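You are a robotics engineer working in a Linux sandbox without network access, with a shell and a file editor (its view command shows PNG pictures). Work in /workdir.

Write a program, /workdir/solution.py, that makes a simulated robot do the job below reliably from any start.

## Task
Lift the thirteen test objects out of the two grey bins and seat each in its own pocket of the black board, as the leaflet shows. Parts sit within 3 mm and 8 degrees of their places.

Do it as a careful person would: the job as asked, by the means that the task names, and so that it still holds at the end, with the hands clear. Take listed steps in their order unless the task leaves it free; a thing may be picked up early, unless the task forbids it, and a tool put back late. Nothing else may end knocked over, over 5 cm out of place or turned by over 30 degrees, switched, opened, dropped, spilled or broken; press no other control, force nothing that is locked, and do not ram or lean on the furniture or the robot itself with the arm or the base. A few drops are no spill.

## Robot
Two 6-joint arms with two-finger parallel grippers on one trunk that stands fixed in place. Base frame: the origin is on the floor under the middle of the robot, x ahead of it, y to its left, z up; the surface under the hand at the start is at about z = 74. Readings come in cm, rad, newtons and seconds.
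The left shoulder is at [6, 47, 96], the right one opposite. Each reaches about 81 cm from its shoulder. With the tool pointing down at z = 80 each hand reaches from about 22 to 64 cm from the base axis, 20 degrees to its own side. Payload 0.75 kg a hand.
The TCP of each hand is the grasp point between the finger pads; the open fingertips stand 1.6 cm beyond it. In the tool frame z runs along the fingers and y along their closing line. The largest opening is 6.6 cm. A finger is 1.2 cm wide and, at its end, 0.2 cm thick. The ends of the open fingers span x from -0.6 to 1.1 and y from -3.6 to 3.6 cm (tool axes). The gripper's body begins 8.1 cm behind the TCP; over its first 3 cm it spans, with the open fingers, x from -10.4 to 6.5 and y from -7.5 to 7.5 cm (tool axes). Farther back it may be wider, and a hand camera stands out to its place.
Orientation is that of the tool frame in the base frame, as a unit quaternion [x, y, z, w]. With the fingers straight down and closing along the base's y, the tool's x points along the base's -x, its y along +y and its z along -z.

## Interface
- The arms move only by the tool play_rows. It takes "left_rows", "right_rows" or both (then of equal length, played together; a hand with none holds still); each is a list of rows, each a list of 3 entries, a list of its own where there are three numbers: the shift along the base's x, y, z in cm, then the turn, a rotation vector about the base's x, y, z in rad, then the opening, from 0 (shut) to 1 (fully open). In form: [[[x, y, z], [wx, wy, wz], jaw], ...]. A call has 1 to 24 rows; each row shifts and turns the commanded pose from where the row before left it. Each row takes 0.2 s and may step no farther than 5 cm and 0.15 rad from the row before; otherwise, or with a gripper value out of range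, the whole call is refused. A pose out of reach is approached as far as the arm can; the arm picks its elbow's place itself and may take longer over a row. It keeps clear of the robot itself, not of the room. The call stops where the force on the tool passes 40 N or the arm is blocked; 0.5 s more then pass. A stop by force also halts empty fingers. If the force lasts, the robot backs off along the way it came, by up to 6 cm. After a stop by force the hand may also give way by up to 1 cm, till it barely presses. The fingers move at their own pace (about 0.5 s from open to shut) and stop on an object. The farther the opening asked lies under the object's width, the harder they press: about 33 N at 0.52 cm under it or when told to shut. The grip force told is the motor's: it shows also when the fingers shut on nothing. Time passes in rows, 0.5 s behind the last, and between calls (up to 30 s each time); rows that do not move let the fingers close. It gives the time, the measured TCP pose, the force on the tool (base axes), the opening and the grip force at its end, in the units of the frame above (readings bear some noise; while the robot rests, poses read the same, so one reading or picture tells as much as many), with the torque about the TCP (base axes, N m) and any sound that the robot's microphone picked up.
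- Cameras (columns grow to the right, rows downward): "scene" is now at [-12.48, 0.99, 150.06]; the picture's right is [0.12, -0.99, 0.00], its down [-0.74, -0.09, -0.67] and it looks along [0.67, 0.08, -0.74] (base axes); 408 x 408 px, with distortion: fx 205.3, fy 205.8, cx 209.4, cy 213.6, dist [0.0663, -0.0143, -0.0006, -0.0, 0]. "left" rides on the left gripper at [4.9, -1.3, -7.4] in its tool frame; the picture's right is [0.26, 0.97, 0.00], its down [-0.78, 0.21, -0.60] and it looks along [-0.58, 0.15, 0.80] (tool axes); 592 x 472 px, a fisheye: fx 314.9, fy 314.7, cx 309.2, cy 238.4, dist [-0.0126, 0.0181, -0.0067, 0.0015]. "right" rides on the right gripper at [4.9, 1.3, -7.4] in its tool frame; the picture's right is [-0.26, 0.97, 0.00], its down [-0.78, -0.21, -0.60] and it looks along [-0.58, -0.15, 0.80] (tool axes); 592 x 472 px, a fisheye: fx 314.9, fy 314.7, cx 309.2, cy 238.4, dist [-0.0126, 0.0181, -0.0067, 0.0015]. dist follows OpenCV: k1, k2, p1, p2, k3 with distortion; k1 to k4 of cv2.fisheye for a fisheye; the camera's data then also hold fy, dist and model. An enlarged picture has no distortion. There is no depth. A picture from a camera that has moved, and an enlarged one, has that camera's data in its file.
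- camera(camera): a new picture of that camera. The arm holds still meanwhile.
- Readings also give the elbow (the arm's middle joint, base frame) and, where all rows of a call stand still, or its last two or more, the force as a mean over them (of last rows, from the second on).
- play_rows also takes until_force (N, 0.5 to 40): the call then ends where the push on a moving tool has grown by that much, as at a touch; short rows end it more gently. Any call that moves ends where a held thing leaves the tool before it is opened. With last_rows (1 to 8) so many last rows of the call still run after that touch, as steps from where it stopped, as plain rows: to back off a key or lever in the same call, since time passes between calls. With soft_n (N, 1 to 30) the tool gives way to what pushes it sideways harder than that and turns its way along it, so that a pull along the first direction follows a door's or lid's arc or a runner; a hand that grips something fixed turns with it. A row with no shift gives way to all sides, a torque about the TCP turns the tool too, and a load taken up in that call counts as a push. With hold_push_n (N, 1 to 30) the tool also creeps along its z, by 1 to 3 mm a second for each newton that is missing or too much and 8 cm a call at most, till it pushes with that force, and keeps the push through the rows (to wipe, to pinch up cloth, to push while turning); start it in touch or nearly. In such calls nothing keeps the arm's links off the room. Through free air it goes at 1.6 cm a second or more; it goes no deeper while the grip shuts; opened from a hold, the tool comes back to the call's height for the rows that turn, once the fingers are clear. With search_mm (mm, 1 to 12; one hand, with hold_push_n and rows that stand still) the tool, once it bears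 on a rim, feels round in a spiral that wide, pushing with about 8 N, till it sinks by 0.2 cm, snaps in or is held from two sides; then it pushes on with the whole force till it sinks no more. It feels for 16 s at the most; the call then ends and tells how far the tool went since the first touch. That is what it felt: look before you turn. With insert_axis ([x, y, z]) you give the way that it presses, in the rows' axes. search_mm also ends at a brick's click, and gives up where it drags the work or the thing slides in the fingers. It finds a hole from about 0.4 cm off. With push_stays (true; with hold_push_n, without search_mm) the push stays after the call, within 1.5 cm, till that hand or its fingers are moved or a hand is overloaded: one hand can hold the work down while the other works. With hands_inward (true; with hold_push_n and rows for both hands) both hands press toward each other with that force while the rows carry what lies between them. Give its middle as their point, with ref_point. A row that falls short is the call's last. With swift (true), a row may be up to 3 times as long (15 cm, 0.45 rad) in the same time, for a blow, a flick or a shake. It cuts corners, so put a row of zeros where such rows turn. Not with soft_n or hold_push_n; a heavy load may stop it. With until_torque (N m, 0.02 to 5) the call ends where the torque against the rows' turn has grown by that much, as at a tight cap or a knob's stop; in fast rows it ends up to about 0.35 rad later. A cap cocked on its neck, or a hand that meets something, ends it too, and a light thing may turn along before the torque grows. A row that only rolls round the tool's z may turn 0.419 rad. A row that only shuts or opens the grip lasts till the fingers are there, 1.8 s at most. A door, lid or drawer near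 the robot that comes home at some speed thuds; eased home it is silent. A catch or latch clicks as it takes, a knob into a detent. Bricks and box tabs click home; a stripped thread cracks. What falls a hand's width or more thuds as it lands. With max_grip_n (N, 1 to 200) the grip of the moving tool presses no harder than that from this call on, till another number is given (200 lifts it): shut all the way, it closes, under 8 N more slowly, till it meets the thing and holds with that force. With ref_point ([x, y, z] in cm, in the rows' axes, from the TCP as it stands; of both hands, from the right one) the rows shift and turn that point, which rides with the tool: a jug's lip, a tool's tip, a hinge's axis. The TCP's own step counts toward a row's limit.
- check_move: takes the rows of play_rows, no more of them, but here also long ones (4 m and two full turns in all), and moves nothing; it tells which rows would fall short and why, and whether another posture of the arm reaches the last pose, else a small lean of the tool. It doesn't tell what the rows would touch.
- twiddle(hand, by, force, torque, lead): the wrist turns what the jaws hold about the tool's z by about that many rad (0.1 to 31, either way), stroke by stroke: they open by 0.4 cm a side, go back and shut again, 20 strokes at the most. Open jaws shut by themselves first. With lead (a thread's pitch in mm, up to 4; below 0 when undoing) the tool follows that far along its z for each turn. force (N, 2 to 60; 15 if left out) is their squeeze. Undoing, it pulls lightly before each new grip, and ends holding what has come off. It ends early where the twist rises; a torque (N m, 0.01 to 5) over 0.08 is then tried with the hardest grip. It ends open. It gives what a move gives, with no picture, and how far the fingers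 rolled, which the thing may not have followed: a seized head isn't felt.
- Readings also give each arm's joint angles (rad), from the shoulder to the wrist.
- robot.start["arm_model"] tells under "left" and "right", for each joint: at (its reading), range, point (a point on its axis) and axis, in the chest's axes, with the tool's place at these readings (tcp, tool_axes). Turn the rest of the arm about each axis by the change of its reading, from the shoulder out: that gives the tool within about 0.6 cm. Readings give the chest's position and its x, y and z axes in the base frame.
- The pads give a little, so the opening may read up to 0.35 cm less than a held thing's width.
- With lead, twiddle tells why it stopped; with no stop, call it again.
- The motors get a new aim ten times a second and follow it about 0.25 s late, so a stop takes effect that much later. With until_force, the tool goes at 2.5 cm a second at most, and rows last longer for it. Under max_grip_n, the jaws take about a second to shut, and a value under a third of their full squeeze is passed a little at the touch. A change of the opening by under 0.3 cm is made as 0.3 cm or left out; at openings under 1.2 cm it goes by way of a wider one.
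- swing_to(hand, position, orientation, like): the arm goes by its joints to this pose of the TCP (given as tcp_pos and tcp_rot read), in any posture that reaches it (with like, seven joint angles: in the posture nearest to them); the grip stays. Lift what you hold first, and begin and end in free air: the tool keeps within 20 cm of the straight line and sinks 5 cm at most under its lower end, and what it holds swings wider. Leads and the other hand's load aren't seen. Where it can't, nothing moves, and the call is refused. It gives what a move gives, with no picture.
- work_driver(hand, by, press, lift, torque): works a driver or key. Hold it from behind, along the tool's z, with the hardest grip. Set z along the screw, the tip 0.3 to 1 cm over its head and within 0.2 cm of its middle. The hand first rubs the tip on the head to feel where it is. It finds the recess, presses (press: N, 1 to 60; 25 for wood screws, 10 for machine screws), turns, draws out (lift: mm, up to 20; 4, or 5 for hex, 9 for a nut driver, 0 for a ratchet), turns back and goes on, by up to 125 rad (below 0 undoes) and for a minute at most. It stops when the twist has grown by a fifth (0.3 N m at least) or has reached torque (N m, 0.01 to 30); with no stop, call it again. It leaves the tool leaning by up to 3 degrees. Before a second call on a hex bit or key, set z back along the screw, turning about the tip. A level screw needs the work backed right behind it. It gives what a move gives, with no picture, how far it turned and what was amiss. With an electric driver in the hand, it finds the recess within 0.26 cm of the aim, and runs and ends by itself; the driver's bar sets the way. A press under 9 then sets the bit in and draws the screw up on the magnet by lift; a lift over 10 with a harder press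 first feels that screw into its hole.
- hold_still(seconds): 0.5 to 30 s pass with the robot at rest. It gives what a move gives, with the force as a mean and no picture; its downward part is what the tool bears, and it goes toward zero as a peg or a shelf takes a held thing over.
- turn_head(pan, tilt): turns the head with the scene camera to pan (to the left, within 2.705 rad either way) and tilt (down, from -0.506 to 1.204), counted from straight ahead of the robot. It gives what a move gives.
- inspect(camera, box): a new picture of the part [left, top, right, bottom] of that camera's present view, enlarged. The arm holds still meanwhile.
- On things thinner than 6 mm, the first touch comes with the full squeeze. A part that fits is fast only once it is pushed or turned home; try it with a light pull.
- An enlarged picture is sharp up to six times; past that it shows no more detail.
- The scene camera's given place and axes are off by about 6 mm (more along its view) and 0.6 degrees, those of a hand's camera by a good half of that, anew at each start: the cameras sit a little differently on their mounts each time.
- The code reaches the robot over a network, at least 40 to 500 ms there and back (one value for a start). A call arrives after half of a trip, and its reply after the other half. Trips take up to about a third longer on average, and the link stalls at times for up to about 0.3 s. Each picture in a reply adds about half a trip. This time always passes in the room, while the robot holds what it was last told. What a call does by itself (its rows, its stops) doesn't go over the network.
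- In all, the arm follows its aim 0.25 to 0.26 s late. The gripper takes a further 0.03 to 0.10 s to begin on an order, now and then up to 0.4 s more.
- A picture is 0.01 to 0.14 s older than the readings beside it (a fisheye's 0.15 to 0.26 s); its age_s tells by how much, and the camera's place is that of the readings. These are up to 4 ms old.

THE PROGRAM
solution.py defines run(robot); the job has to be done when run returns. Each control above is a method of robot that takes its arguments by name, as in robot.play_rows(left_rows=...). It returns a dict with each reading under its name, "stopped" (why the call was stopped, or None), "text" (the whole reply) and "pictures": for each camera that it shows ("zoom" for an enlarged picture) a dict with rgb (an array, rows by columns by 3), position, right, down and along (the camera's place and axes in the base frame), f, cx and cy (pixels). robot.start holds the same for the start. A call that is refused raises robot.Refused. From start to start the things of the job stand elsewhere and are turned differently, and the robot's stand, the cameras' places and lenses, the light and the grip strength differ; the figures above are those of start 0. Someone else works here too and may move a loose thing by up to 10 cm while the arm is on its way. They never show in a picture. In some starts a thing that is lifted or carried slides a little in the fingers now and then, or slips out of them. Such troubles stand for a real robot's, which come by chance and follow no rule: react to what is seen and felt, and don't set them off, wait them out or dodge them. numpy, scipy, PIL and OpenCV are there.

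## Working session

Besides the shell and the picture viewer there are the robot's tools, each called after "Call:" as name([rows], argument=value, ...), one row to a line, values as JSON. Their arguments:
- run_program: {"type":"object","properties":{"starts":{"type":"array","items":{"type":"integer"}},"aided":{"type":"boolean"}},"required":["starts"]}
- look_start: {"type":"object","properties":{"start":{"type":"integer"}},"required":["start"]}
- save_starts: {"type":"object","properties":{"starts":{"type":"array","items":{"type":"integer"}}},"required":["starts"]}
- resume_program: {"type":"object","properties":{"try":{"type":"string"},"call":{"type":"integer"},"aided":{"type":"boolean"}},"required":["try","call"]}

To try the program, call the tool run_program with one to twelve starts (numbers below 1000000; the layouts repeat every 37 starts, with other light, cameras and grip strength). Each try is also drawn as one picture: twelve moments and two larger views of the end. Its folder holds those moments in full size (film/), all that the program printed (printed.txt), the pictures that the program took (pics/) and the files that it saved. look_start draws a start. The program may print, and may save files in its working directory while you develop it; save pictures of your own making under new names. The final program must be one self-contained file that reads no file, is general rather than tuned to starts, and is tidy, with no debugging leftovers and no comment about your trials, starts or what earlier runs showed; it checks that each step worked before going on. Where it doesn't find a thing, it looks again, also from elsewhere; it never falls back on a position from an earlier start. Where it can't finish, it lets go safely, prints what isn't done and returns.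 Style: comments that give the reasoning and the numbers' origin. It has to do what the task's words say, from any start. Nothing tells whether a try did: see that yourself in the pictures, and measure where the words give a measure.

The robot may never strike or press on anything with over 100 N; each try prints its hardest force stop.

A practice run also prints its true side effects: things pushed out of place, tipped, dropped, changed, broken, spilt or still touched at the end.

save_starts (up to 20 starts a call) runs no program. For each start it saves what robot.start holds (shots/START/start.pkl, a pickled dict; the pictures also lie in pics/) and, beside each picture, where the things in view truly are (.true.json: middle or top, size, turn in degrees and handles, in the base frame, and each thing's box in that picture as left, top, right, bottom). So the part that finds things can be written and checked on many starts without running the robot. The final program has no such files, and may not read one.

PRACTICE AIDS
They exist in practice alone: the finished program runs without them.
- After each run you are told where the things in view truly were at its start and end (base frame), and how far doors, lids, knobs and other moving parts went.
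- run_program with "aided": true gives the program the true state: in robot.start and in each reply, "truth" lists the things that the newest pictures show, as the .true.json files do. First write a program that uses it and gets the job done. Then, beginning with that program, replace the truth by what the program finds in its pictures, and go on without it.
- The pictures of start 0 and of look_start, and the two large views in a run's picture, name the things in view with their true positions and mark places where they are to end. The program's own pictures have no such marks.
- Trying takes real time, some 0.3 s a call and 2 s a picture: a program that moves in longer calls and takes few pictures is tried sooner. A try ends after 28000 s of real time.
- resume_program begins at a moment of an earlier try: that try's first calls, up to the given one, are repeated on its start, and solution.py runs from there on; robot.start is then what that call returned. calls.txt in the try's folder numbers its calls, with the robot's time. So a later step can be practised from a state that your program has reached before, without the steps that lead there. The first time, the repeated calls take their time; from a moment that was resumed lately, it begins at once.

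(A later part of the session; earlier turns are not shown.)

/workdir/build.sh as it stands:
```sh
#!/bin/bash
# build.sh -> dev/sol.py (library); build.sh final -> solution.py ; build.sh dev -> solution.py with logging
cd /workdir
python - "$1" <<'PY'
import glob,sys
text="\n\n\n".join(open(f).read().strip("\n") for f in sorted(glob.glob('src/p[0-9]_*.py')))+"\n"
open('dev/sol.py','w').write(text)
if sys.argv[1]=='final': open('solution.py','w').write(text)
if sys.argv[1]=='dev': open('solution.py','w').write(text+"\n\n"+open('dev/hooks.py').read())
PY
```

```bash
cd /workdir; cat src/p7_job.py
```

```text
# ----------------------------------------------------------------------------------------------
# The job.
# ----------------------------------------------------------------------------------------------

ROWS = [SOLIDS[:4], SOLIDS[4:9], SOLIDS[9:]]  # the leaflet's steps


class Job(Workplace):
    def __init__(self, robot):
        super().__init__(robot)
        self.grips = {}  # each part's grips, worked out once
        self.given_up = set()  # parts that a whole search didn't find
        self.blocks_left = 10  # an arm that is blocked so often no longer knows the room, and had better stop

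    # Getting ready.

    @staticmethod
    def hanging(heading=0.0, lean=0.0):
        """The turn of a hand that hangs down with its camera toward the robot, and leans out by `lean`."""
        return about(2, heading) @ about(1, -lean) @ np.diag([-1.0, 1, -1])

    def rest_pose(self, arm):
        """Beside the robot: clear of the other arm and of the scene camera's view."""
        return pose(self.hanging(), (24, 54 * arm.side, 102))

    def park(self, arm):
        if length(gap(self.rest_pose(arm), arm.tool)[:3]) > 5:
            arm.travel(self.rest_pose(arm), self.terrain())

    def make_way(self, arm):
        self.park(self.arms[arm is self.arms[0]])

    def prepare(self):
        """Surveys the table, and shows each hand the board till it has had two good looks at it."""
        for arm in self.arms:
            arm.swing(self.rest_pose(arm))
        self.survey()
        for arm in self.arms[::-1]:
            calibrated, good_looks = self.calibrate(arm), 0
            self.make_way(arm)
            # Till its errors are known a hand stays high, where they only seem to turn the picture.
            for x, y, z, lean, heading in ((-13, 24, 18, 0, 0), (-8, 16, 11, 25, -35), (-16, 12, 14, 15, -20),
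                                           (-10, 20, 12, 20, -50), (-14, 6, 12, 30, -30)):
                R = self.hanging(heading * arm.side * DEG, lean * DEG)
                arm.travel(pose(R, self.board.T[:3, 3] + (x, y * arm.side, z)), self.terrain())
                calibrated = calibrated or self.calibrate(arm)
                self.look(arm)
                good_looks += self.board.support > 0.6
                if good_looks == 2:
                    break
            else:
                raise Trouble(f"the {arm.name} camera can't tell where it is")

    # Finding what has gone missing.

    def peer(self, point):
        """Brings a hand camera to where it sees `point` from 22 cm, just ahead of the fingertips."""
        options = []
        for arm in self.arms:
            heading = np.arctan2(*(point - arm.shoulder)[1::-1])
            tools = pose(self.hanging(heading, np.arange(0, 51, 10) * DEG), point) @ pose(t=(3, 0, -14))
            options += zip(posture_cost(arm, tools), [arm] * len(tools), tools)
        cost, arm, tool = min(options, key=lambda option: option[0])
        if cost < HOPELESS:
            self.make_way(arm)
            arm.jaw = 1.0
            arm.travel(tool, self.terrain())
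            return arm, self.look(arm)
        return None, None

    def find(self, solid):
        """Seeks a part where it was, then all over the table, and last of all lying askew anywhere.

        Near where it was it can be in its pocket, level or askew. These take turns at being tried first,
        so that a false find isn't simply made again."""
        middle, bins = self.board.T[:3, 3], [box.T[:3, 3] for box in self.bins]
        likely = [self.last_seen[solid]] if solid in self.last_seen else bins
        near = self.last_seen.setdefault(solid, middle)
        tiles = sorted(middle + at_height(grid((22, 22), (46, 23)) - (3, 0), 0), key=lambda tile: length(tile - near))
        first = ("pocket", "level", "askew")[sum(other is solid for other, _ in self.mirages) % 3]

        def by_hand(point, wary=False):
            """A label or a bin's corner can pass for a grey part; a wary look takes only a clear find that is level."""
            arm, view = self.peer(point)
            if arm and wary and not solid.coloured:
                return self.hand_search(arm, view, [solid], point, least=0.7)
            return arm and any(self.hand_search(arm, view, [solid], point, askew=askew)
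                               for askew in ((True, False) if first == "askew" else (False, True)))

        def by_scene(point, askew):
            for arm in self.arms:
                self.park(arm)
            view = self.tint("scene", self.zoom(point, 17), self.scene.T)
            return self.search(view, self.scene.T, [solid], point, 13, askew)

        return (first == "pocket" and length(near - self.seat(solid)[:3, 3]) < 4 and self.visit_seat(solid)
                or any(by_hand(point, wary=first != "askew") for point in likely)
                or any(by_scene(tile, False) for tile in tiles)
                or any(map(by_hand, (near, middle, *bins))) or any(by_scene(tile, True) for tile in tiles))

    # Planning.

    def plans(self, solid):
        """Ever more thorough plans for a part, made only as they are asked for."""
        terrain, seat, seats = self.terrain([solid]), self.seat(solid), {}
        for arm in self.arms:
            # A part is let go 0.3 cm over its pocket's floor. It is aimed 0.05 cm short, because a hand that meets
            # the chamfer gives way outward: into the pocket from the near side, but onto the rim from the far one.
            # At the end of its reach an arm gains by leaning the part back; with its near edge in, it tips home.
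            foot, inward = seat[:3, 3] - UP * solid.height / 2, unit((arm.shoulder - seat[:3, 3]) * (1 - UP))
            hinge, aim = np.cross(UP, inward) * DEG, foot + 0.05 * inward + 0.3 * UP
            seats[arm] = [(pose(turn(lean * hinge), aim + 0.04 * lean * UP) @ shifted(seat, -foot), cost)
                          for lean, cost in ((0, 0), (4, 5), (8, 12), (12, 24))]
        for thorough, downs in ((False, solid.downs[:1]), (True, solid.downs[:1]), (True, solid.downs)):
            if (solid, thorough) not in self.grips:
                self.grips[solid, thorough] = Grips.of(solid, thorough)
            yield Plan(self.grips[solid, thorough], self.arms, terrain, seats, self.stops(solid, downs))

    def free_spots(self, solid):
        """Spots on the table 8.5 cm before the board, where both arms reach."""
        spots = [np.array([self.board.T[0, 3] - 19, y]) for y in (-14, 0, 14)]
        others = [part.T[:2, 3] for other, part in self.parts.items() if other is not solid]
        return [spot for spot in spots if all(length(other - spot) > 7 for other in others)]

    def stops(self, solid, downs):
        """Poses, with their costs, in which a part can be set down to be taken anew."""
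        stops = [(solid.resting(down, *spot, TABLE_Z, yaw), 12 * isinstance(solid, Ball) + 2 * (down[2] > -1))
                 for spot in self.free_spots(solid) for down in downs for yaw in solid.yaws(down, 15 * DEG)]
        if isinstance(solid, Ball):
            # The ball might roll off the table; the spool's pocket holds it about as deep as its own.
            nest = next(other for other in SOLIDS if other.name == "wooden spool")
            if nest not in self.seated:
                stops.append((pose(t=np.r_[self.seat(nest)[:2, 3], self.seat(solid)[2, 3] + 0.1]), 0))
        return stops

    @staticmethod
    def choose(plans, ask):
        """The first plan whose answer isn't awkward, or else the best, with that answer."""
        answers = []
        for plan in plans:
            answers.append((plan, ask(plan)))
            if answers[-1][1][0] < AWKWARD:
                break
        return min(answers, key=lambda answer: answer[1][0])

    @staticmethod
    def hand_cost(arm, tool, opening, terrain):
        return posture_cost(arm, tool[None])[0] + terrain.cost(moved(tool, arm.gripper.points(opening)))

    # Taking a part.

    def check_parts(self, arm, solid):
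        """Looks ahead, and seeks anew the parts that don't show as expected, since someone may have moved them."""
        view = self.look(arm)
        for other, part in list(self.parts.items()):
            near = other not in self.seated and length(part.T[:3, 3] - arm.tool[:3, 3]) < 16
            if near and part.shown > 0.3 and part.support < (0.6 if other is solid else 0.25):
                self.last_seen[other] = part.T[:3, 3]
                least = max(0.55 if other.coloured else 0.7, part.support + 0.1)  # much else is grey
                found = self.hand_search(arm, view, [other], part.T[:3, 3], least=least)
                if other is solid and not found and part.support < 0.35:
                    self.doubt(solid)
                    raise Trouble(f"the {solid.name} isn't where it was")

    def straddle(self, arm, solid, tool, opening):
        """Lowers the open fingers round a part, looking before each move, unless it turns out to be seated."""
        planned, terrain = self.parts[solid].T, self.terrain()
        grip, allowed = inverse(planned) @ tool, self.hand_cost(arm, tool, opening, self.terrain([solid])) + 20
        self.make_way(arm)
        arm.rise(terrain)
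        arm.jaw = opening / Gripper.FULL
        # The first look is from back along the fingers, which keeps the part in the picture.
        arm.travel(tool @ pose(t=(0, 0, -4)), terrain)
        if length(planned[:3, 3] - self.seat(solid)[:3, 3]) < 0.6 and self.check_seat(arm, solid):
            return False
        for height in (terrain.lift(tool[None], arm.points())[0] - 0.8, 1.0, 0):
            self.check_parts(arm, solid)
            now, terrain = solid.like(self.parts[solid].T, planned), self.terrain([solid])
            # Where the fingertips would graze something, the grip may be up to 0.25 cm shallower.
            tool = now @ grip
            tool = shifted(tool, UP * np.clip(terrain.intrusion(moved(tool, arm.gripper.points(opening)))[0], 0, 0.25))
            # The hand follows a part that is up to 1.5 cm or 20 degrees off; any farther, and it is planned anew.
            far_off = length(gap(now, planned) * [1, 1, 1, 4, 4, 4]) > 1.5
            if far_off or self.hand_cost(arm, tool, opening, terrain) > allowed:
                raise Trouble(f"the grip planned for the {solid.name} no longer suits")
            arm.line_to(shifted(tool, UP * height))
        if length(gap(arm.tool, tool)[:3]) > 0.25:
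            arm.line_to(tool, touching=True)
        return True

    def draw_out(self, solid):
        """Draws a part that leaves no room for a grip 2.5 cm aside, with one fingertip just behind its top."""
        corners, around, others = moved(self.parts[solid].T, solid.hull.corners), self.terrain(), self.terrain([solid])
        # The tip goes 0.6 cm under the part's top, or over the ball's middle, where a bin's walls have drawn back.
        middle = np.r_[corners[:, :2].mean(0), min(corners[:, 2].min() + 2.8, corners[:, 2].max() - 0.6)]
        # What would stop the part is taken just over the board's top, since it can tip out of a pocket.
        options, outline = [], at_height(corners[:, :2], Board.TOP_Z + 0.8)
        for arm, side, angles in itertools.product(self.arms, (1, -1), grid((180, 10), (30, 15)) * DEG):
            R = self.hanging(*angles)
            way = side * R[:, 1]
            tip = middle + way * (((corners - middle) @ way).min() - 0.4)
            tool = pose(R, tip) @ pose(t=(-Gripper.PAD[0], side * Gripper.FULL / 2, -Gripper.TIP_Z))
            cost = (self.hand_cost(arm, tool, Gripper.FULL, around) + others.cost(outline + 2.5 * way)
                    + self.hand_cost(arm, shifted(tool, 2.9 * way), Gripper.FULL, others))
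            options.append((cost, arm, tool, way))
        cost, arm, tool, way = min(options, key=lambda option: option[0])
        if cost >= HOPELESS:
            self.doubt(solid)  # so hopeless a place may have been misjudged
        elif self.straddle(arm, solid, tool, Gripper.FULL):
            self.lose(solid, middle + 2.5 * way)
            arm.line_to(shifted(arm.tool, 2.9 * way), 0.3, touching=True)
            arm.rise(around)

    def pick(self, solid):
        """Takes a part up. Returns the arm and the plan, or nothing if the part turns out to be seated."""
        planned = self.parts[solid].T
        plan, (cost, arm, g, tool) = self.choose(self.plans(solid), lambda plan: plan.first_grip(planned))
        if cost >= HOPELESS:
            if plan.direct.min() < HOPELESS:  # its pocket can be reached, so it is where the part lies that hinders
                self.draw_out(solid)
            raise Impossible(f"no grip takes the {solid.name} to its pocket")
        opening = plan.grips.openings[g]
        if not self.straddle(arm, solid, tool, opening):
            return None
        arm.set_jaw(0)
        # The pads give, so the opening reads up to 0.35 cm less than the part's width.
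        if not -0.7 < arm.gripper.width - plan.grips.widths[g] < 0.4:
            arm.set_jaw(opening)
            self.doubt(solid)
            raise Trouble(f"the fingers didn't close on the {solid.name} as expected")
        # Closing centres the part and squares it with the pads.
        part = self.parts.pop(solid)
        off = (inverse(arm.tool) @ part.T - inverse(tool) @ planned)[:3, 3]
        arm.cargo = Body(solid, shifted(inverse(plan.grips.tools[g]), off * [1, 0, 1]))
        plan.terrain = self.terrain()
        try:
            arm.rise(plan.terrain)
        except Blocked:  # what doesn't come up is no loose part, and isn't to be forced
            self.parts[solid], arm.cargo = part, None
            self.doubt(solid)
            arm.set_jaw(opening)
            raise
        self.look(arm)
        return arm, plan

    # Putting it down.

    def put(self, arm, plans=()):
        """Takes the part to its pocket or to a stop, and plans anew whenever it has slid too far in the fingers."""
        solid = arm.cargo.model
        for _ in range(4):
            plan, (cost, place, tool) = self.choose(itertools.chain(plans, self.plans(solid)),
                                                    lambda plan: plan.destination(arm))
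            if cost >= HOPELESS:
                break
            plans, aim = [plan], tool @ arm.cargo.T
            allowed = self.hand_cost(arm, tool, arm.gripper.width + 2 * RELEASE, plan.terrain) + 20
            arm.travel(tool, plan.terrain)
            self.look(arm)
            if arm.cargo.support < 0.3:
                break
            if self.lower(arm, aim, plan.terrain, allowed):
                self.let_go(arm, placed(solid, solid.like(place, aim), LEVEL))
                if length(place[:2, 3] - self.seat(solid)[:2, 3]) < 2:
                    self.check_seat(arm, solid)
                return
        self.set_aside(arm)

    def miss(self, arm, place):
        """How far the part's foot is from its place: the worst of its corners sideways, and upward."""
        solid, now = arm.cargo.model, arm.tool @ arm.cargo.T
        wanted = moved(solid.like(place, now), solid.hull.corners)
        off = (moved(now, solid.hull.corners) - wanted)[wanted[:, 2] < wanted[:, 2].min() + 1.0]
        return length(off[:, :2]).max(), off[:, 2].max()

    def lower(self, arm, place, terrain, allowed):
        """Lowers the part to its place, looking after each move. Returns whether it got there."""
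        solid = arm.cargo.model
        depth = terrain.intrusion(moved(place, solid.hull.corners))[0] - Terrain.MARGINS[0, 1]
        in_pocket, start = depth > 0.3, arm.tool

        def move(height, touching=False):
            """Brings the part, as it now lies in the fingers, to `height` over its place, unless that is awkward."""
            tool = solid.like(place, start @ arm.cargo.T) @ inverse(arm.cargo.T)
            if self.hand_cost(arm, tool, arm.gripper.width + 2 * RELEASE, terrain) > allowed:
                return False
            arm.line_to(shifted(tool, UP * height), 1.2 if height > depth + 0.5 else 0.4, touching)
            if in_pocket or not touching:
                self.look(arm)
            return True

        if not in_pocket:
            return move(0.7) and move(0.05, touching=True)
        for sunk in (0.4, 0.3, 0.25):  # a foot that is past the chamfer, 0.15 cm deep, can only slide home
            # Play and chamfer take in a foot that is 0.22 cm off, and the way down adds about 0.1 cm.
            for height in (1.0, 0.3, 0.25, 0.2, 0.2):
                if not move(depth + height):
                    return False
                if height < 1 and self.miss(arm, place)[0] < 0.13:
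                    break
            if not move(0, touching=True):
                return False
            if self.miss(arm, place)[1] < depth - sunk:
                return True
        return False

    def let_go(self, arm, part=None):
        """Opens the fingers only a little, to spare the neighbours; 0.2 cm of it is the pads' give."""
        part = part or placed(arm.cargo.model, arm.tool @ arm.cargo.T, ASKEW)
        self.parts[part.model], arm.cargo = part, None
        arm.set_jaw(arm.gripper.width + 2 * RELEASE + 0.2)
        arm.rise(self.terrain())

    def set_aside(self, arm):
        """Sets a part that has no place to go on the table just as it is held, to be found and taken anew."""
        solid, terrain = arm.cargo.model, self.terrain()
        spot = min(self.free_spots(solid) or [arm.tool[:2, 3]], key=lambda spot: length(spot - arm.shoulder[:2]))
        heading = np.arctan2(*(spot - arm.shoulder[:2])[::-1])
        turns = self.hanging(heading, np.arange(0, 61, 5) * DEG)
        tools = pose(turns, np.r_[spot, TABLE_Z]) @ pose(t=-arm.cargo.T[:3, 3])
        tools = shifted(tools, np.outer(terrain.intrusion(moved(tools, arm.points()))[:, 0], UP))
        heights = (tools @ arm.cargo.T)[:, 2, 3]  # the lower its middle, the less it can topple
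        tool = tools[np.argmin(posture_cost(arm, tools) + 10 * heights)]
        arm.travel(tool, terrain)
        arm.line_to(tool, 0.6, touching=True)
        self.let_go(arm)
        self.lose(solid, spot)

    # Checking.

    def sits(self, view, camera, solid, blockers=()):
        """Fits a part in its pocket, wedged in it or perched on it. Returns the fit, if any, and whether it is home."""
        seat, rim = self.seat(solid), self.board.model.rim.at(self.board.T)
        lumps = [lump for other, part in self.parts.items() if other is not solid for lump in part.lumps]
        lumps = [*blockers, *[lump.at(inverse(camera)) for lump in (rim, *lumps)]]
        # An empty pocket's edges can pass for half of a part's, and in a hand camera for 0.75 of a grey one's.
        least, loose = 0.8 if blockers and not solid.coloured else 0.55, spread((0.15, 0.15, 0.25), 4)

        def fitted(view, T, sigma, credit=0.0):
            """A fit, scored by its support and a credit for being likely or unlikely beforehand."""
            part = placed(solid, T, sigma)
            fit([view], Body(None, camera), [part], lumps, 0.5, 4)
            # A fit that lies under the pocket's floor has mistaken its depth.
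            possible = part.shown > 0.3 and (sigma is SEATED or part.T[2, 3] > seat[2, 3] - 0.2)
            part.score = possible * (part.support + credit)
            return part

        def verdict(fits):
            best = max(fits, key=lambda part: part.score)
            off, seen = gap(solid.like(best.T, seat), seat), min(best.score, best.support) > least
            # The task allows 3 mm and 8 degrees; the rest is left for the error of the fit.
            return best if seen else None, seen and length(off[:3]) < 0.24 and length(off[3:]) < 6 * DEG

        fits = [fitted(view, seat, SEATED), fitted(view, seat, loose, 0.05)]
        fits += [fitted(view, shifted(seat, UP * z), loose) for z in (0.4, 0.8, 1.2)]
        if blockers and not verdict(fits)[1]:
            # A hand camera is near enough to sweep leans of up to 30 degrees, with the pocket's own edges left out.
            turns, shifts = grid((30, 10), (30, 10), (10, 10)) * DEG, grid((1, 0.1), (1, 0.1), (0.5, 0.25))
            rest = view.without(camera, [self.board], [lump.at(camera) for lump in blockers])
            candidates = [best_shift(rest, camera, solid, T, shifts, [rim], 8)
                          for T in nudged(shifted(seat, 0.7 * UP), np.c_[0 * turns, turns])]
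            fits += [fitted(rest, T, loose, -0.1) for T in distinct(candidates, 10, 0.4)]
        return verdict(fits)

    def check_seat(self, arm, solid):
        """Tells from a hand picture whether the part is home; if not, notes how it lies."""
        seat = self.seat(solid)
        self.parts[solid] = placed(solid, seat, ASKEW)
        view = self.look(arm)
        best, home = self.sits(view, arm.tool @ arm.mount, solid, self.fingers(arm))
        if home:
            self.parts[solid] = placed(solid, seat, SEATED)
            self.seated.add(solid)
        elif best:
            self.parts[solid] = placed(solid, best.T, ASKEW)
        else:
            self.doubt(solid)
            raise Trouble(f"the {solid.name} isn't in its pocket")
        return home

    def visit_seat(self, solid):
        """Takes a hand camera to a part's pocket to check it. Returns whether the part is in it or on it."""
        arm, _ = self.peer(self.seat(solid)[:3, 3])
        return arm and not self.attempt(self.check_seat, arm, solid)

    def review(self):
        """Goes over the whole board, by the scene camera and by hand where that leaves a doubt."""
        for arm in self.arms:
            self.park(arm)
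        view = self.zoom(self.board.T[:3, 3], 20)
        for solid in [solid for solid in SOLIDS if solid in self.seated]:
            if not self.sits(view, self.scene.T, solid)[1]:
                self.seated.discard(solid)
                self.visit_seat(solid)

    # The whole.

    def attempt(self, step, *arguments):
        """Runs a step; after trouble, sorts out what the hands hold. Returns the trouble, if any."""
        try:
            step(*arguments)
        except (Trouble, self.robot.Refused, np.linalg.LinAlgError) as trouble:
            self.blocks_left -= isinstance(trouble, Blocked)
            for arm in self.arms:
                if arm.cargo:
                    arm.read(self.robot.hold_still(seconds=2))  # time for the fingers to close and a part to settle
                    if arm.empty:
                        self.lose(arm.cargo.model, arm.tool[:3, 3])
                        arm.cargo = None
            return trouble

    def advance(self, solid):
        """Brings a part one move nearer to its pocket."""
        for arm in self.arms:
            if arm.cargo:
                return self.put(arm)
        # Any missing part could be in the hand's way, so all are sought first.
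        for other in SOLIDS:
            if other not in self.parts and other not in self.given_up and not self.find(other):
                self.given_up.add(other)
        if solid not in self.parts:
            raise Impossible(f"the {solid.name} can't be found")
        taken = self.pick(solid)
        if taken:
            self.put(taken[0], [taken[1]])

    def do(self):
        """Fills the board row by row, and returns what is left undone, with the reasons.

        A part that can't be done gets another turn at the end of its row, and again in two more rounds."""
        troubles = {}
        for _ in range(3):
            self.given_up.clear()
            for solid in (solid for row in ROWS for solid in row * 2):
                for _ in range(12):  # three moves at the most, and the rest for mishaps
                    if solid in self.seated or self.blocks_left <= 0:
                        break
                    troubles[solid] = self.attempt(self.advance, solid)
                    if isinstance(troubles[solid], Impossible):
                        break
            for arm in self.arms * 2:
                if arm.cargo:
                    self.attempt(self.set_aside, arm)
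            self.attempt(self.review)
            if len(self.seated) == len(SOLIDS) or self.blocks_left <= 0:
                break
        return {solid: troubles.get(solid) for solid in SOLIDS if solid not in self.seated}


def run(robot):
    job = Job(robot)
    trouble = job.attempt(job.prepare) and job.attempt(job.prepare)  # a second time if the first one fails
    undone = {solid: trouble for solid in SOLIDS} if trouble else job.do()
    for arm in job.arms:
        if arm.cargo:  # it couldn't even be set aside, so it is caught where it is
            job.attempt(job.let_go, arm)
        job.attempt(job.park, arm)
    for solid, trouble in undone.items():
        print(f"Not done: the {solid.name} isn't in its pocket" + (f" ({trouble})." if trouble else "."))
    if not undone:
        print("All thirteen parts are seated.")
```

```bash
cd /workdir; cat dev/tweak.py; cat dev/hooks.py; cat dev/dr.py; sleep 500; cat dev/sv0e.txt dev/sv1e.txt | wc -l
```

```text
_rng = np.random.default_rng(int(time.time()))
_dropped = []
if not hasattr(Arm, "_init0"): Arm._init0 = Arm.__init__
class _Dropper:
    def __init__(s, r, arm): s.r, s.arm = r, arm
    def __getattr__(s, name): return getattr(s.r, name)
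    def play_rows(s, **kw):
        (key, rows), = kw.items(); arm = s.arm
        if arm.cargo and len(rows) > 8 and _dropped.count(arm.cargo.model) < 3 and _rng.random() < (0.7 if len(rows) > 20 else 0.05):
            _dropped.append(arm.cargo.model); k = int(_rng.integers(len(rows) // 4, 3 * len(rows) // 4))
            opened = round(min(1, (arm.gripper.width + 1.2) / 6.6), 2)
            s.r.play_rows(**{key: rows[:k] + [[r[0], r[1], opened] for r in rows[k:k + 3]]})
            rep = s.r.play_rows(**{key: [[[0, 0, 0], [0, 0, 0], 0]]})
            _log("DROP", arm.cargo.model.name, f"row {k}/{len(rows)} at", rep[arm.name + "_tcp_pos"])
            return dict(rep, stopped="emulated: the held thing left the tool")
        return s.r.play_rows(**kw)
def _init(self, robot, name):
    Arm._init0(self, robot, name); self.robot = _Dropper(robot, self)
Arm.__init__ = _init
_grey = [s for s in SOLIDS if not s.coloured]
ROWS[:] = [_grey]
if not hasattr(Job, "_do0"): Job._do0 = Job.do
Job.do = lambda self: {s: t for s, t in Job._do0(self).items() if s in _grey}
# ---- development hooks (not part of the final program) ----
import os, pickle, time, traceback
np.set_printoptions(linewidth=220, suppress=True, precision=2)
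class _D:
    t = 0.0; n = 0; calls = 0; truth = {}; data = []; f = None; job = None; t0 = time.time(); rt = 0.0
def _log(*a):
    print(f"[{_D.calls:4d} {_D.t:6.1f}]", *a, file=_D.f, flush=True)
class _Robot:
    def __init__(s, r): s.r = r; s.start = r.start; s.Refused = r.Refused
    def __getattr__(s, name):
        def call(**kw):
            t0 = time.time(); rep = getattr(s.r, name)(**kw); _D.rt += time.time() - t0; _D.calls += 1
            _D.t = rep.get("time", _D.t); _D.last = rep
            if rep.get("truth"): _D.truth = {t["name"]: t for t in rep["truth"]}
            if rep.get("stopped") or any("reach" in k or "sound" in k for k in rep): _log("  !!", name, rep.get("stopped"), {k: v for k, v in rep.items() if "reach" in k or "sound" in k})
            if name == "play_rows": _D.rows = rep
            if name in ("camera", "inspect"): _D.pic = list(rep["pictures"].values())[0]
            return rep
        return call
def _six(g): return np.r_[g[:3], g[3:] / DEG]
def _overlay(view, sets, scale=1.5):
    im = cv2.resize((255 * (view.rgb / 255.) ** 0.75).astype(np.uint8), None, fx=scale, fy=scale, interpolation=cv2.INTER_CUBIC)
    for cam, bodies, blockers in sets:
        m = Marks(view, cam, bodies, [l.at(cam) for l in blockers], 5)
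        if len(m.uv) < 3: continue
        noise = np.hypot(0.4, 0.02 * m.gain); off, st = m.seek(4 * noise); good = (st > 0) & (np.abs(off) < 2 * noise)
        for (u, v), g in zip((m.uv + 0.5) * scale, good):
            u, v = int(u), int(v); im[max(v - 1, 0):v + 1, max(u - 1, 0):u + 1] = (0, 255, 0) if g else (255, 0, 0)
    return im
def _wrap(cls, name):
    def deco(fn):
        orig = getattr(cls, name)
        setattr(cls, name, lambda self, *a, **k: fn(orig, self, *a, **k))
    return deco
def _state(job):
    return dict(board=job.board.T, bins=[b.T for b in job.bins], parts={s.name: (b.T, b.prior) for s, b in job.parts.items()}, seated=[s.name for s in job.seated])
@_wrap(Workplace, "picture")
def _(orig, self, arm):
    _D.view = orig(self, arm); return _D.view
@_wrap(Workplace, "look")
def _(orig, self, arm, *a, **k):
    _D.n += 1; before = arm.tool; cargo0 = arm.cargo; t0 = time.time(); r0 = _D.rt
    rec = dict(kind="look", n=_D.n, call=_D.calls, arm=arm.name, q=arm.q, mount=arm.mount, width=arm.gripper.width, before=before, cargo0=cargo0 and (cargo0.model.name, cargo0.T, cargo0.support), state=_state(self))
    try:
        return orig(self, arm, *a, **k)
    finally:
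        view = _D.view; cam = arm.tool @ arm.mount; bl = self.fingers(arm); sets = []
        txt = ""
        if arm.cargo:
            sets.append((arm.mount, [arm.cargo], list(bl))); bl = bl + [l.at(inverse(arm.mount)) for l in arm.cargo.lumps]
            txt = f"cargo sup {arm.cargo.support:.2f} d {_six(gap(arm.cargo.T, cargo0.T))}"
            tr = _D.truth.get(arm.cargo.model.name)
            if tr:
                s = arm.cargo.model; c = moved(arm.tool @ arm.cargo.T, np.r_[(s.outline.max(0) + s.outline.min(0)) / 2, 0][None])[0]
                txt += f" est-true {c - tr['centre']} tilt {tr['tilt']}"
        sets.append((cam, self.bodies(), bl))
        seen = " ".join(f"{b.model.name.split()[-1][:3] if b.model.name.startswith(('test','wood')) else b.model.name[:3]}{int(100 * b.support)}" for b in self.bodies() if b.shown > 0.15)
        _log(f"  look {_D.n} {arm.name[0]} jump {_six(gap(arm.tool, before))} {txt} | {seen} | {time.time() - t0 - (_D.rt - r0):.1f}s")
        rec.update(sup={b.model.name: (b.support, b.shown) for b in self.bodies()}, pic=_D.pic, after=arm.tool, cargo=arm.cargo and (arm.cargo.model.name, arm.cargo.T, arm.cargo.support), truth=_D.truth, given=view.given, cov=getattr(_D, "cov", None))
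        rec["pic"] = dict(rec["pic"], rgb=cv2.imencode(".png", rec["pic"]["rgb"])[1]); _D.data.append(rec)
        cv2.imwrite(f"look{_D.n:03d}.jpg", _overlay(view, sets)[:, :, ::-1], [cv2.IMWRITE_JPEG_QUALITY, 85])
@_wrap(Arm, "learn")
def _(orig, self, camera):
    _D.cov = (camera.T, camera.covariance, camera.expected, camera.prior); return orig(self, camera)
@_wrap(Arm, "follow")
def _(orig, self, path, pace, *a, **k):
    q0 = self.q; goal = np.atleast_2d(path)[-1]; off0 = self.offset; bias = self.lags.copy()
    try: return orig(self, path, pace, *a, **k)
    finally:
        e = gap(self.forward(self.q), self.forward(goal))
        _D.data.append(dict(kind="move", arm=self.name, q0=q0, goal=goal, q=self.q, offset=self.offset, off0=off0, bias=bias, tail=np.vstack([q0, path])[-3:], cargo=bool(self.cargo), touching=bool(a and a[0]), pace=pace))
        _log(f"  move {self.name[0]} by {gap(self.forward(goal), self.forward(q0))[:3]} err {_six(e)} dq {np.rint((self.q - goal) * 1000).astype(int)} F {_D.rows[self.name + '_force']} w {self.gripper.width}")
@_wrap(Arm, "set_jaw")
def _(orig, self, width):
    orig(self, width); _log(f"  jaw {self.name[0]} {width:.2f} -> {self.gripper.width} grip {_D.rows[self.name + '_grasp_force']}")
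@_wrap(Workplace, "calibrate")
def _(orig, self, arm):
    m = arm.mount; r = orig(self, arm); _log("calibrate", arm.name, r, _six(gap(arm.mount, m)), "offset", np.rint(arm.offset * 1000))
    cv2.imwrite(f"cal_{arm.name}.jpg", _overlay(_D.view, [(arm.mount, [Body(arm.gripper, np.eye(4))], [])])[:, :, ::-1]); return r
@_wrap(Workplace, "search")
def _(orig, self, view, camera, solids, *a, **k):
    if not solids: return orig(self, view, camera, solids, *a, **k)
    had = dict(self.parts); t0 = time.time(); _D.n += 1
    _D.data.append(dict(kind="search", n=_D.n, pic=dict(_D.pic, rgb=cv2.imencode(".png", _D.pic["rgb"])[1]), camera=camera, solids=[s.name for s in solids], args=a, white=view.white, state=_state(self), truth=_D.truth))
    r = orig(self, view, camera, solids, *a, **k)
    _log(f"search {_D.n} {time.time() - t0:.1f}s for", len(solids) > 1 and len(solids) or solids[0].name, a[2:], k.get("askew", ""), [(s.name[:8], b.T[:3, 3].round(1).tolist(), float(round(b.T[2, 2], 2))) for s, b in self.parts.items() if had.get(s) is not b][:1 if len(solids) > 1 else 9], len(self.parts))
    cv2.imwrite(f"look{_D.n:03d}.jpg", _overlay(view, [(camera, self.bodies(), [])])[:, :, ::-1]); return r
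def _desc(arm, T):
    q, sp = arm.joints_for(T); return f"{arm.name} at {T[:3, 3]} lean {np.degrees(np.arcsin(-T[2, 0])):.0f} q {q} spare {sp:.1f}"
@_wrap(Plan, "first_grip")
def _(orig, self, place):
    r = orig(self, place); _log(f"PICK {self.grips.solid.name} cost {r[0]:.1f} w {self.grips.widths[r[2]]} {_desc(r[1], r[3])}"); return r
@_wrap(Plan, "destination")
def _(orig, self, arm, *a, **k):
    r = orig(self, arm, *a, **k); _log(f" dest {r[1][:3, 3]} tilt {np.degrees(np.arccos(np.clip(r[1][2, 2], -1, 1))):.0f} cost {r[0]:.1f} {_desc(arm, r[2])}"); return r
@_wrap(Job, "miss")
def _(orig, self, arm, place):
    r = orig(self, arm, place); now = arm.tool @ arm.cargo.T
    _log(f"  miss {r[0]:.2f} up {r[1]:.2f} {_six(gap(now, arm.cargo.model.like(place, now)))}"); return r
@_wrap(Job, "sits")
def _(orig, self, view, camera, solid, *a):
    r = orig(self, view, camera, solid, *a); tr = _D.truth.get(solid.name); seat = self.seat(solid)
    if not a: _D.data.append(dict(kind="sits", solid=solid.name, pic=dict(_D.pic, rgb=cv2.imencode(".png", _D.pic["rgb"])[1]), camera=camera, state=_state(self)))
    if r[0] is None: _log("NOT SEATED" if a else "review DOUBT", solid.name, "no fit", tr and a and (tr["centre"], tr["yaw"], tr["tilt"]) or ""); return r
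    _log(("SEATED" if r[1] else "NOT SEATED") if a else ("review ok" if r[1] else "review DOUBT"), solid.name, f"sup {r[0].support:.2f} off", _six(gap(solid.like(r[0].T, seat), seat)), tr and a and (tr["centre"], tr["yaw"], tr["tilt"]) or ""); return r
@_wrap(Job, "set_aside")
def _(orig, self, arm):
    _log("SET ASIDE", arm.cargo.model.name); return orig(self, arm)
@_wrap(Job, "attempt")
def _(orig, self, *a):
    r = orig(self, *a)
    if r is not None and not isinstance(r, Trouble): _log("REFUSED", r)
    return r
_Tinit = Trouble.__init__
def _ti(self, *a): _Tinit(self, *a); _log("TROUBLE", *a)
Trouble.__init__ = _ti
_run = run
def run(robot):
    _D.f = open("log.txt", "w"); _D.data = []; _D.n = _D.calls = 0; _D.t0 = time.time(); _D.rt = 0.0
    if os.path.exists("/workdir/dev/tweak.py"): exec(open("/workdir/dev/tweak.py").read(), globals())
    try: _run(_Robot(robot))
    except Exception: _log(traceback.format_exc()); print(traceback.format_exc()[-200:])
    finally:
        _log(f"END real {time.time() - _D.t0:.0f}s in calls {_D.rt:.0f}s"); pickle.dump(_D.data, open("data.pkl", "wb"))
import sys,re,glob
for run in sorted(glob.glob(f'/workdir/runs/{sys.argv[1]}*')):
    print('==',run[-9:],end='')
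    for l in open(run+'/log.txt'):
        t=l[14:].strip()
        if t.startswith('DROP'): print('\n',l[1:5],t[5:13],re.search(r'row (\S+)',t)[1],'z',t.split(',')[-1].strip(' ]')[:4],end=': ')
        elif t.startswith('search') and not re.search(r'for \d',t):
            m=re.search(r"\[\('(.*?)', (\[.*?\]), (.*?)\)\]",t)
            print((m[1][:4]+m[2].replace(' ','')+m[3]+('A' if 'True' in t else '')+' ') if m else '.',end='')
        elif t.startswith('TROUBLE') and 'slipped out' not in t: print('<'+t[8:].replace('the ','')[:45]+'>',end=' ')
        elif t.startswith(('SET ASIDE','NOT SEATED','review DOUBT','REFUSED','Traceback')): print('<'+t[:22]+'>',end=' ')
        elif ' 0.00 -> ' in t: print('g',end=' ')
        elif t.startswith('SEATED'): print('S',end=' ')
    print()
86
```

```bash
cd /workdir; sleep 100; cat dev/sv0e.txt dev/sv1e.txt | wc -l; grep -h -E "WRONG|FAIL" dev/sv0e.txt dev/sv1e.txt; pgrep -f sv.py; cat dev/sv0e.txt dev/sv1e.txt | awk 'NF>2' | cut -c1-140
```

```text
96
017_start38 14s  skittle 0.68/0.11;
018_start42 17s  skittle 0.68/0.23;
018_start45 16s  cylinder 0.75/0.55;
019_start39 17s  slab 0.93/0.45;
019_start48 13s  slab 0.81/0.49;
020_start12 11s  slab 0.84/0.48;
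020_start14 15s  skittle 0.67/0.12;
022_start18 11s  slab 0.84/0.47;
022_start20 12s  slab 0.83/0.49; cylinder 0.68/0.24;
023_start111 11s  slab 0.80/0.45;
023_start23 12s  slab 0.72/0.53;
024_start1002 13s  slab 0.95/0.52;
024_start1006 15s  skittle 0.63/0.19;
027_start149 12s  skittle 0.64/0.22;
028_start1012 8s  slab 0.78/0.51;
028_start1014 9s  slab 0.89/0.51;
029_start1016 12s  slab 0.72/0.48;
033_start1020 13s  slab 0.88/0.49;
034_start1037 15s  skittle 0.69/0.14;
034_start1043 12s  slab 0.85/0.48;
034_start1047 11s  slab 0.79/0.50;
017_start39 14s  slab 0.92/0.49; cylinder 0.66/0.35;
018_start44 17s  slab 0.89/0.47;
019_start38 14s  skittle 0.63/0.20;
020_start15 15s  slab 0.86/0.50;
020_start17 11s  slab 0.80/0.48;
023_start24 10s  slab 0.83/0.52;
023_start26 13s  slab 0.91/0.55;
024_start1003 8s  slab 0.88/0.58;
024_start1007 19s  cylinder 0.71/0.47;
027_start114 15s  slab 0.91/0.51;
027_start151 9s  slab 0.89/0.58;
028_start1013 10s  slab 0.80/0.48;
029_start1017 15s  cylinder 0.72/0.49;
032_start1019 16s  cylinder 0.67/0.26;
034_start1025 14s  slab 0.88/0.49;
034_start1046 10s  slab 0.91/0.45;
035_start1048 11s  slab 0.89/0.47;
036_start34 12s  slab 0.81/0.49;
037_start29 13s  slab 0.90/0.66;
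037_start36 18s  slab 0.78/0.51;
```

```bash
cd /workdir; ./build.sh dev
```

```text
(no output)
```

Call:
run_program(starts=[29,31,17,33], aided=true)

```text
start 29: the program ran to its end; ended at 479 s after 169 calls; force stops 0; side effects: none; picture: runs/038_start29/film.png
truly, at the start (base frame, cm): cross block middle [53.4, -29.6, 76.0], turned -130.0 degrees; small skittle middle [63.8, 32.8, 77.6], turned -110.0 degrees; triangle block middle [46.4, -30.5, 76.0], turned -100.0 degrees; oval block middle [54.1, 42.6, 75.9], turned 58.0 degrees; test cube middle [60.4, -27.4, 76.0], turned -15.0 degrees; wooden spool middle [44.3, -19.2, 76.6], turned -29.0 degrees; t-shaped block middle [55.5, 35.9, 76.0], turned -168.0 degrees; wooden ball middle [44.4, 31.1, 76.5], turned -105.0 degrees; test bar middle [52.9, -21.4, 75.9], turned -47.0 degrees; steel cylinder middle [49.9, 34.6, 76.8], turned 149.0 degrees; half-round block middle [45.6, 46.8, 76.0], turned -104.0 degrees; hexagon block middle [45.2, 40.1, 76.1], turned -169.0 degrees; rubber slab middle [61.2, -33.7, 75.8], turned -90.0 degrees; leaflet middle [81.0, 10.7, 87.3], turned -92.0 degrees
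truly, at the end (base frame, cm): cross block middle [53.4, -29.6, 76.0], turned -130.0 degrees; small skittle middle [61.9, 8.5, 77.8], turned -104.0 degrees; triangle block middle [46.4, -30.5, 76.0], turned -100.0 degrees; oval block middle [54.1, 42.6, 75.9], turned 58.0 degrees; test cube middle [60.4, -27.4, 76.0], turned -15.0 degrees; wooden spool middle [44.3, -19.2, 76.6], turned -29.0 degrees; t-shaped block middle [55.5, 35.9, 76.0], turned -168.0 degrees; wooden ball middle [44.4, 31.1, 76.5], turned -105.0 degrees; test bar middle [52.9, -21.4, 75.9], turned -47.0 degrees; steel cylinder middle [48.0, 15.5, 77.0], turned 139.0 degrees; half-round block middle [45.6, 46.8, 76.0], turned -104.0 degrees; hexagon block middle [45.2, 40.1, 76.1], turned -169.0 degrees; rubber slab middle [48.0, -5.5, 76.0], turned -89.0 degrees
All thirteen parts are seated.

start 31: the program ran to its end; ended at 464 s after 178 calls; force stops 0; side effects: none; picture: runs/038_start31/film.png
truly, at the start (base frame, cm): cross block middle [63.2, -38.5, 76.0], turned -65.0 degrees; small skittle middle [58.9, 25.2, 77.6], turned -82.0 degrees; triangle block middle [53.9, -37.4, 76.0], turned -144.0 degrees; oval block middle [53.7, 29.4, 75.9], turned 92.0 degrees; test cube middle [65.3, -32.0, 76.0], turned -178.0 degrees; wooden spool middle [50.2, -29.3, 76.6], turned 131.0 degrees; t-shaped block middle [46.4, 31.4, 76.0], turned 79.0 degrees; wooden ball middle [55.1, 18.6, 76.5], turned -25.0 degrees; test bar middle [47.4, -39.0, 75.9], turned -103.0 degrees; steel cylinder middle [57.4, 35.6, 76.8], turned 139.0 degrees; half-round block middle [64.5, 25.6, 76.0], turned 90.0 degrees; hexagon block middle [64.2, 34.6, 76.1], turned 158.0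 degrees; rubber slab middle [54.9, -45.9, 75.8], turned -76.0 degrees
truly, at the end (base frame, cm): cross block middle [63.2, -38.5, 76.0], turned -65.0 degrees; small skittle middle [62.0, -1.5, 77.8], turned 143.0 degrees; triangle block middle [53.9, -37.4, 76.0], turned -144.0 degrees; oval block middle [53.7, 29.4, 75.9], turned 92.0 degrees; test cube middle [65.3, -32.0, 76.0], turned -178.0 degrees; wooden spool middle [50.2, -29.3, 76.6], turned 131.0 degrees; t-shaped block middle [46.4, 31.4, 76.0], turned 79.0 degrees; wooden ball middle [55.1, 18.6, 76.5], turned -25.0 degrees; test bar middle [47.4, -39.0, 75.9], turned -103.0 degrees; steel cylinder middle [48.0, 5.6, 77.0], turned 109.0 degrees; half-round block middle [64.5, 25.6, 76.0], turned 90.0 degrees; hexagon block middle [64.2, 34.6, 76.1], turned 158.0 degrees; rubber slab middle [47.9, -15.6, 76.0], turned -90.0 degrees
All thirteen parts are seated.

start 17: the program ran to its end; ended at 580 s after 227 calls; force stops 0; side effects: none; picture: runs/038_start17/film.png
truly, at the start (base frame, cm): cross block middle [62.2, -46.6, 76.0], turned -4.0 degrees; small skittle middle [64.3, 39.1, 77.6], turned 51.0 degrees; triangle block middle [52.7, -36.3, 76.0], turned -67.0 degrees; oval block middle [47.4, 33.1, 75.9], turned 88.0 degrees; test cube middle [61.4, -38.1, 76.0], turned -132.0 degrees; wooden spool middle [62.1, -31.7, 76.6], turned 141.0 degrees; t-shaped block middle [53.5, 21.2, 76.0], turned -94.0 degrees; wooden ball middle [64.9, 22.4, 76.5], turned -97.0 degrees; test bar middle [50.9, -29.8, 75.9], turned 11.0 degrees; steel cylinder middle [53.4, 27.8, 76.8], turned 147.0 degrees; half-round block middle [63.6, 33.7, 76.0], turned 169.0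 degrees; hexagon block middle [56.9, 35.2, 76.1], turned -56.0 degrees; rubber slab middle [47.1, -43.3, 75.8], turned 36.0 degrees
truly, at the end (base frame, cm): cross block middle [62.2, -46.6, 76.0], turned -4.0 degrees; small skittle middle [62.0, -1.5, 77.8], turned -132.0 degrees; triangle block middle [52.7, -36.3, 76.0], turned -67.0 degrees; oval block middle [47.4, 33.1, 75.9], turned 88.0 degrees; test cube middle [61.4, -38.1, 76.0], turned -132.0 degrees; wooden spool middle [62.1, -31.7, 76.6], turned 141.0 degrees; t-shaped block middle [54.4, 23.5, 76.0], turned -140.0 degrees; wooden ball middle [64.9, 22.4, 76.5], turned -97.0 degrees; test bar middle [50.9, -29.8, 75.9], turned 11.0 degrees; steel cylinder middle [48.0, 5.5, 77.0], turned 88.0 degrees; half-round block middle [63.6, 33.7, 76.0], turned 169.0 degrees; hexagon block middle [56.9, 35.2, 76.1], turned -56.0 degrees; rubber slab middle [47.9, -15.5, 76.0], turned 90.0 degrees
All thirteen parts are seated.

start 33: the program ran to its end; ended at 4052 s after 1173 calls; force stops 0; side effects: gs pin on the floor; picture: runs/038_start33/film.png
truly, at the start (base frame, cm): cross block middle [52.9, -26.8, 76.0], turned -105.0 degrees; small skittle middle [56.9, 42.7, 77.6], turned -53.0 degrees; triangle block middle [53.4, -19.3, 76.0], turned -65.0 degrees; oval block middle [65.2, 30.7, 75.9], turned -144.0 degrees; test cube middle [61.3, -28.1, 76.0], turned -79.0 degrees; wooden spool middle [45.8, -29.7, 76.6], turned -80.0 degrees; t-shaped block middle [56.8, 31.5, 76.0], turned -164.0 degrees; wooden ball middle [49.6, 35.2, 76.5], turned 101.0 degrees; test bar middle [46.0, -19.5, 75.9], turned 82.0 degrees; steel cylinder middle [45.4, 43.9, 76.8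], turned -81.0 degrees; half-round block middle [62.9, 39.7, 76.0], turned -60.0 degrees; hexagon block middle [51.0, 43.8, 76.1], turned -98.0 degrees; rubber slab middle [61.5, -35.8, 75.8], turned -154.0 degrees
truly, at the end (base frame, cm): cross block middle [52.9, -26.8, 76.0], turned -105.0 degrees; small skittle middle [62.0, 8.5, 77.8], turned -104.0 degrees; triangle block middle [53.4, -19.3, 76.0], turned -65.0 degrees; oval block middle [65.2, 30.4, 75.9], turned -144.0 degrees; test cube middle [61.3, -28.1, 76.0], turned -79.0 degrees; wooden spool middle [45.8, -29.7, 76.6], turned -80.0 degrees; t-shaped block middle [56.8, 31.5, 76.0], turned -164.0 degrees; wooden ball middle [49.6, 35.2, 76.5], turned 101.0 degrees; test bar middle [46.0, -19.5, 75.9], turned 82.0 degrees; half-round block middle [62.4, 40.4, 76.0], turned -58.0 degrees; hexagon block middle [51.0, 43.8, 76.1], turned -98.0 degrees; rubber slab middle [48.0, -5.5, 76.0], turned 89.0 degrees
Not done: the steel cylinder isn't in its pocket (the steel cylinder can't be found).
```

```bash
cd /workdir; python dev/dr.py 038 | cut -c1-900
```

```text
== 8_start17g 
   36 small sk 6/24 z 83.8: smal[53.8,30.5,75.7]-0.0 g 
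   53 small sk 10/24 z 85.3: smal[58.5,21.6,77.6]1.0 g 
   70 small sk 13/24 z 82.3: smal[37.3,13.7,77.2]1.0 g S g S g 
  139 steel cy 7/24 z 85.6: .stee[47.9,21.9,75.4]0.0 t-sh[54.2,22.8,76.0]1.0 g 
  160 steel cy 14/24 z 85.0: .stee[45.0,19.4,75.4]-0.0 g 
  180 steel cy 16/24 z 82.3: <NOT SEATED steel cylin> <steel cylinder isn't in its pocket> ...stee[25.6,24.7,75.0]-0.0 g S 
== 8_start29g 
   34 small sk 16/24 z 81.0: S g 
   66 rubber s 15/24 z 81.0: <NOT SEATED rubber slab> <rubber slab isn't in its pocket> rubb[41.2,-11.3,74.7]-0.0 rubb[41.2,-10.1,76.5]-0.04 <grip planned for rubber slab no longer suits> rubb[41.3,-11.4,74.7]-0.01 <grip planned for rubber slab no longer suits> g 
  104 rubber s 12/24 z 79.3: rubb[38.3,7.0,75.4]1.0 g S g S 
== 8_start31g 
   35 small sk 14/24 z 81.3: smal[32.9,16.7,75.3]-0.0 g g S .g 
   96 rubber s 12/24 z 84.5: ................rubb[54.3,-33.9,75.8]1.0 g S g S 
== 8_start33g 
   34 small sk 15/24 z 81.3: ................smal[53.8,20.5,77.1]-0.01 g 
   72 small sk 7/24 z 81.0: smal[57.0,16.3,77.1]-0.0 g 
   88 small sk 6/11 z 79.5: smal[57.9,15.6,77.1]0.0 g S .g 
  133 rubber s 16/24 z 80.8: <NOT SEATED rubber slab> <rubber slab isn't in its pocket> rubb[49.9,-10.0,76.5]-0.0 g 
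  154 rubber s 12/24 z 82.0: rubb[50.0,-5.1,77.2]1.0 g 
  172 rubber s 10/24 z 80.6: rubb[47.2,-4.9,76.5]0.0 g S g 
  272 steel cy 14/24 z 82.3: <NOT SEATED steel cylin> <NOT SEATED steel cylin> <steel cylinder isn't in its pocket> stee[48.0,17.3,76.8]0.0 g .....................stee[64.3,27.5,77.4]0.65A ...<steel cylinder isn't where it was> stee[64.2,37.2,76.1]0.74A .<steel cylinder isn't where it was> .....................................stee[65.2,-38.0,77.0]0.66A ...g <fingers didn't close on steel cylinder as exp> .....................stee[66.5,34.4,76.5]0.67A <grip planned for steel cylinder no longer sui> .<grip planned for steel cylinder no longer sui> <no grip takes steel cylinder to its pocket> .....................stee[43.1,48.7,77.0]0.87A .<steel cylinder isn't where it was> .....................stee[66.2,34.4,76.7]0.63A ...g <fingers didn't close on steel cylinder as exp> ...................stee[48.1,-1.9,78.4]0.8A .g <fingers didn't close on steel cylinder as exp> ...................stee[
```

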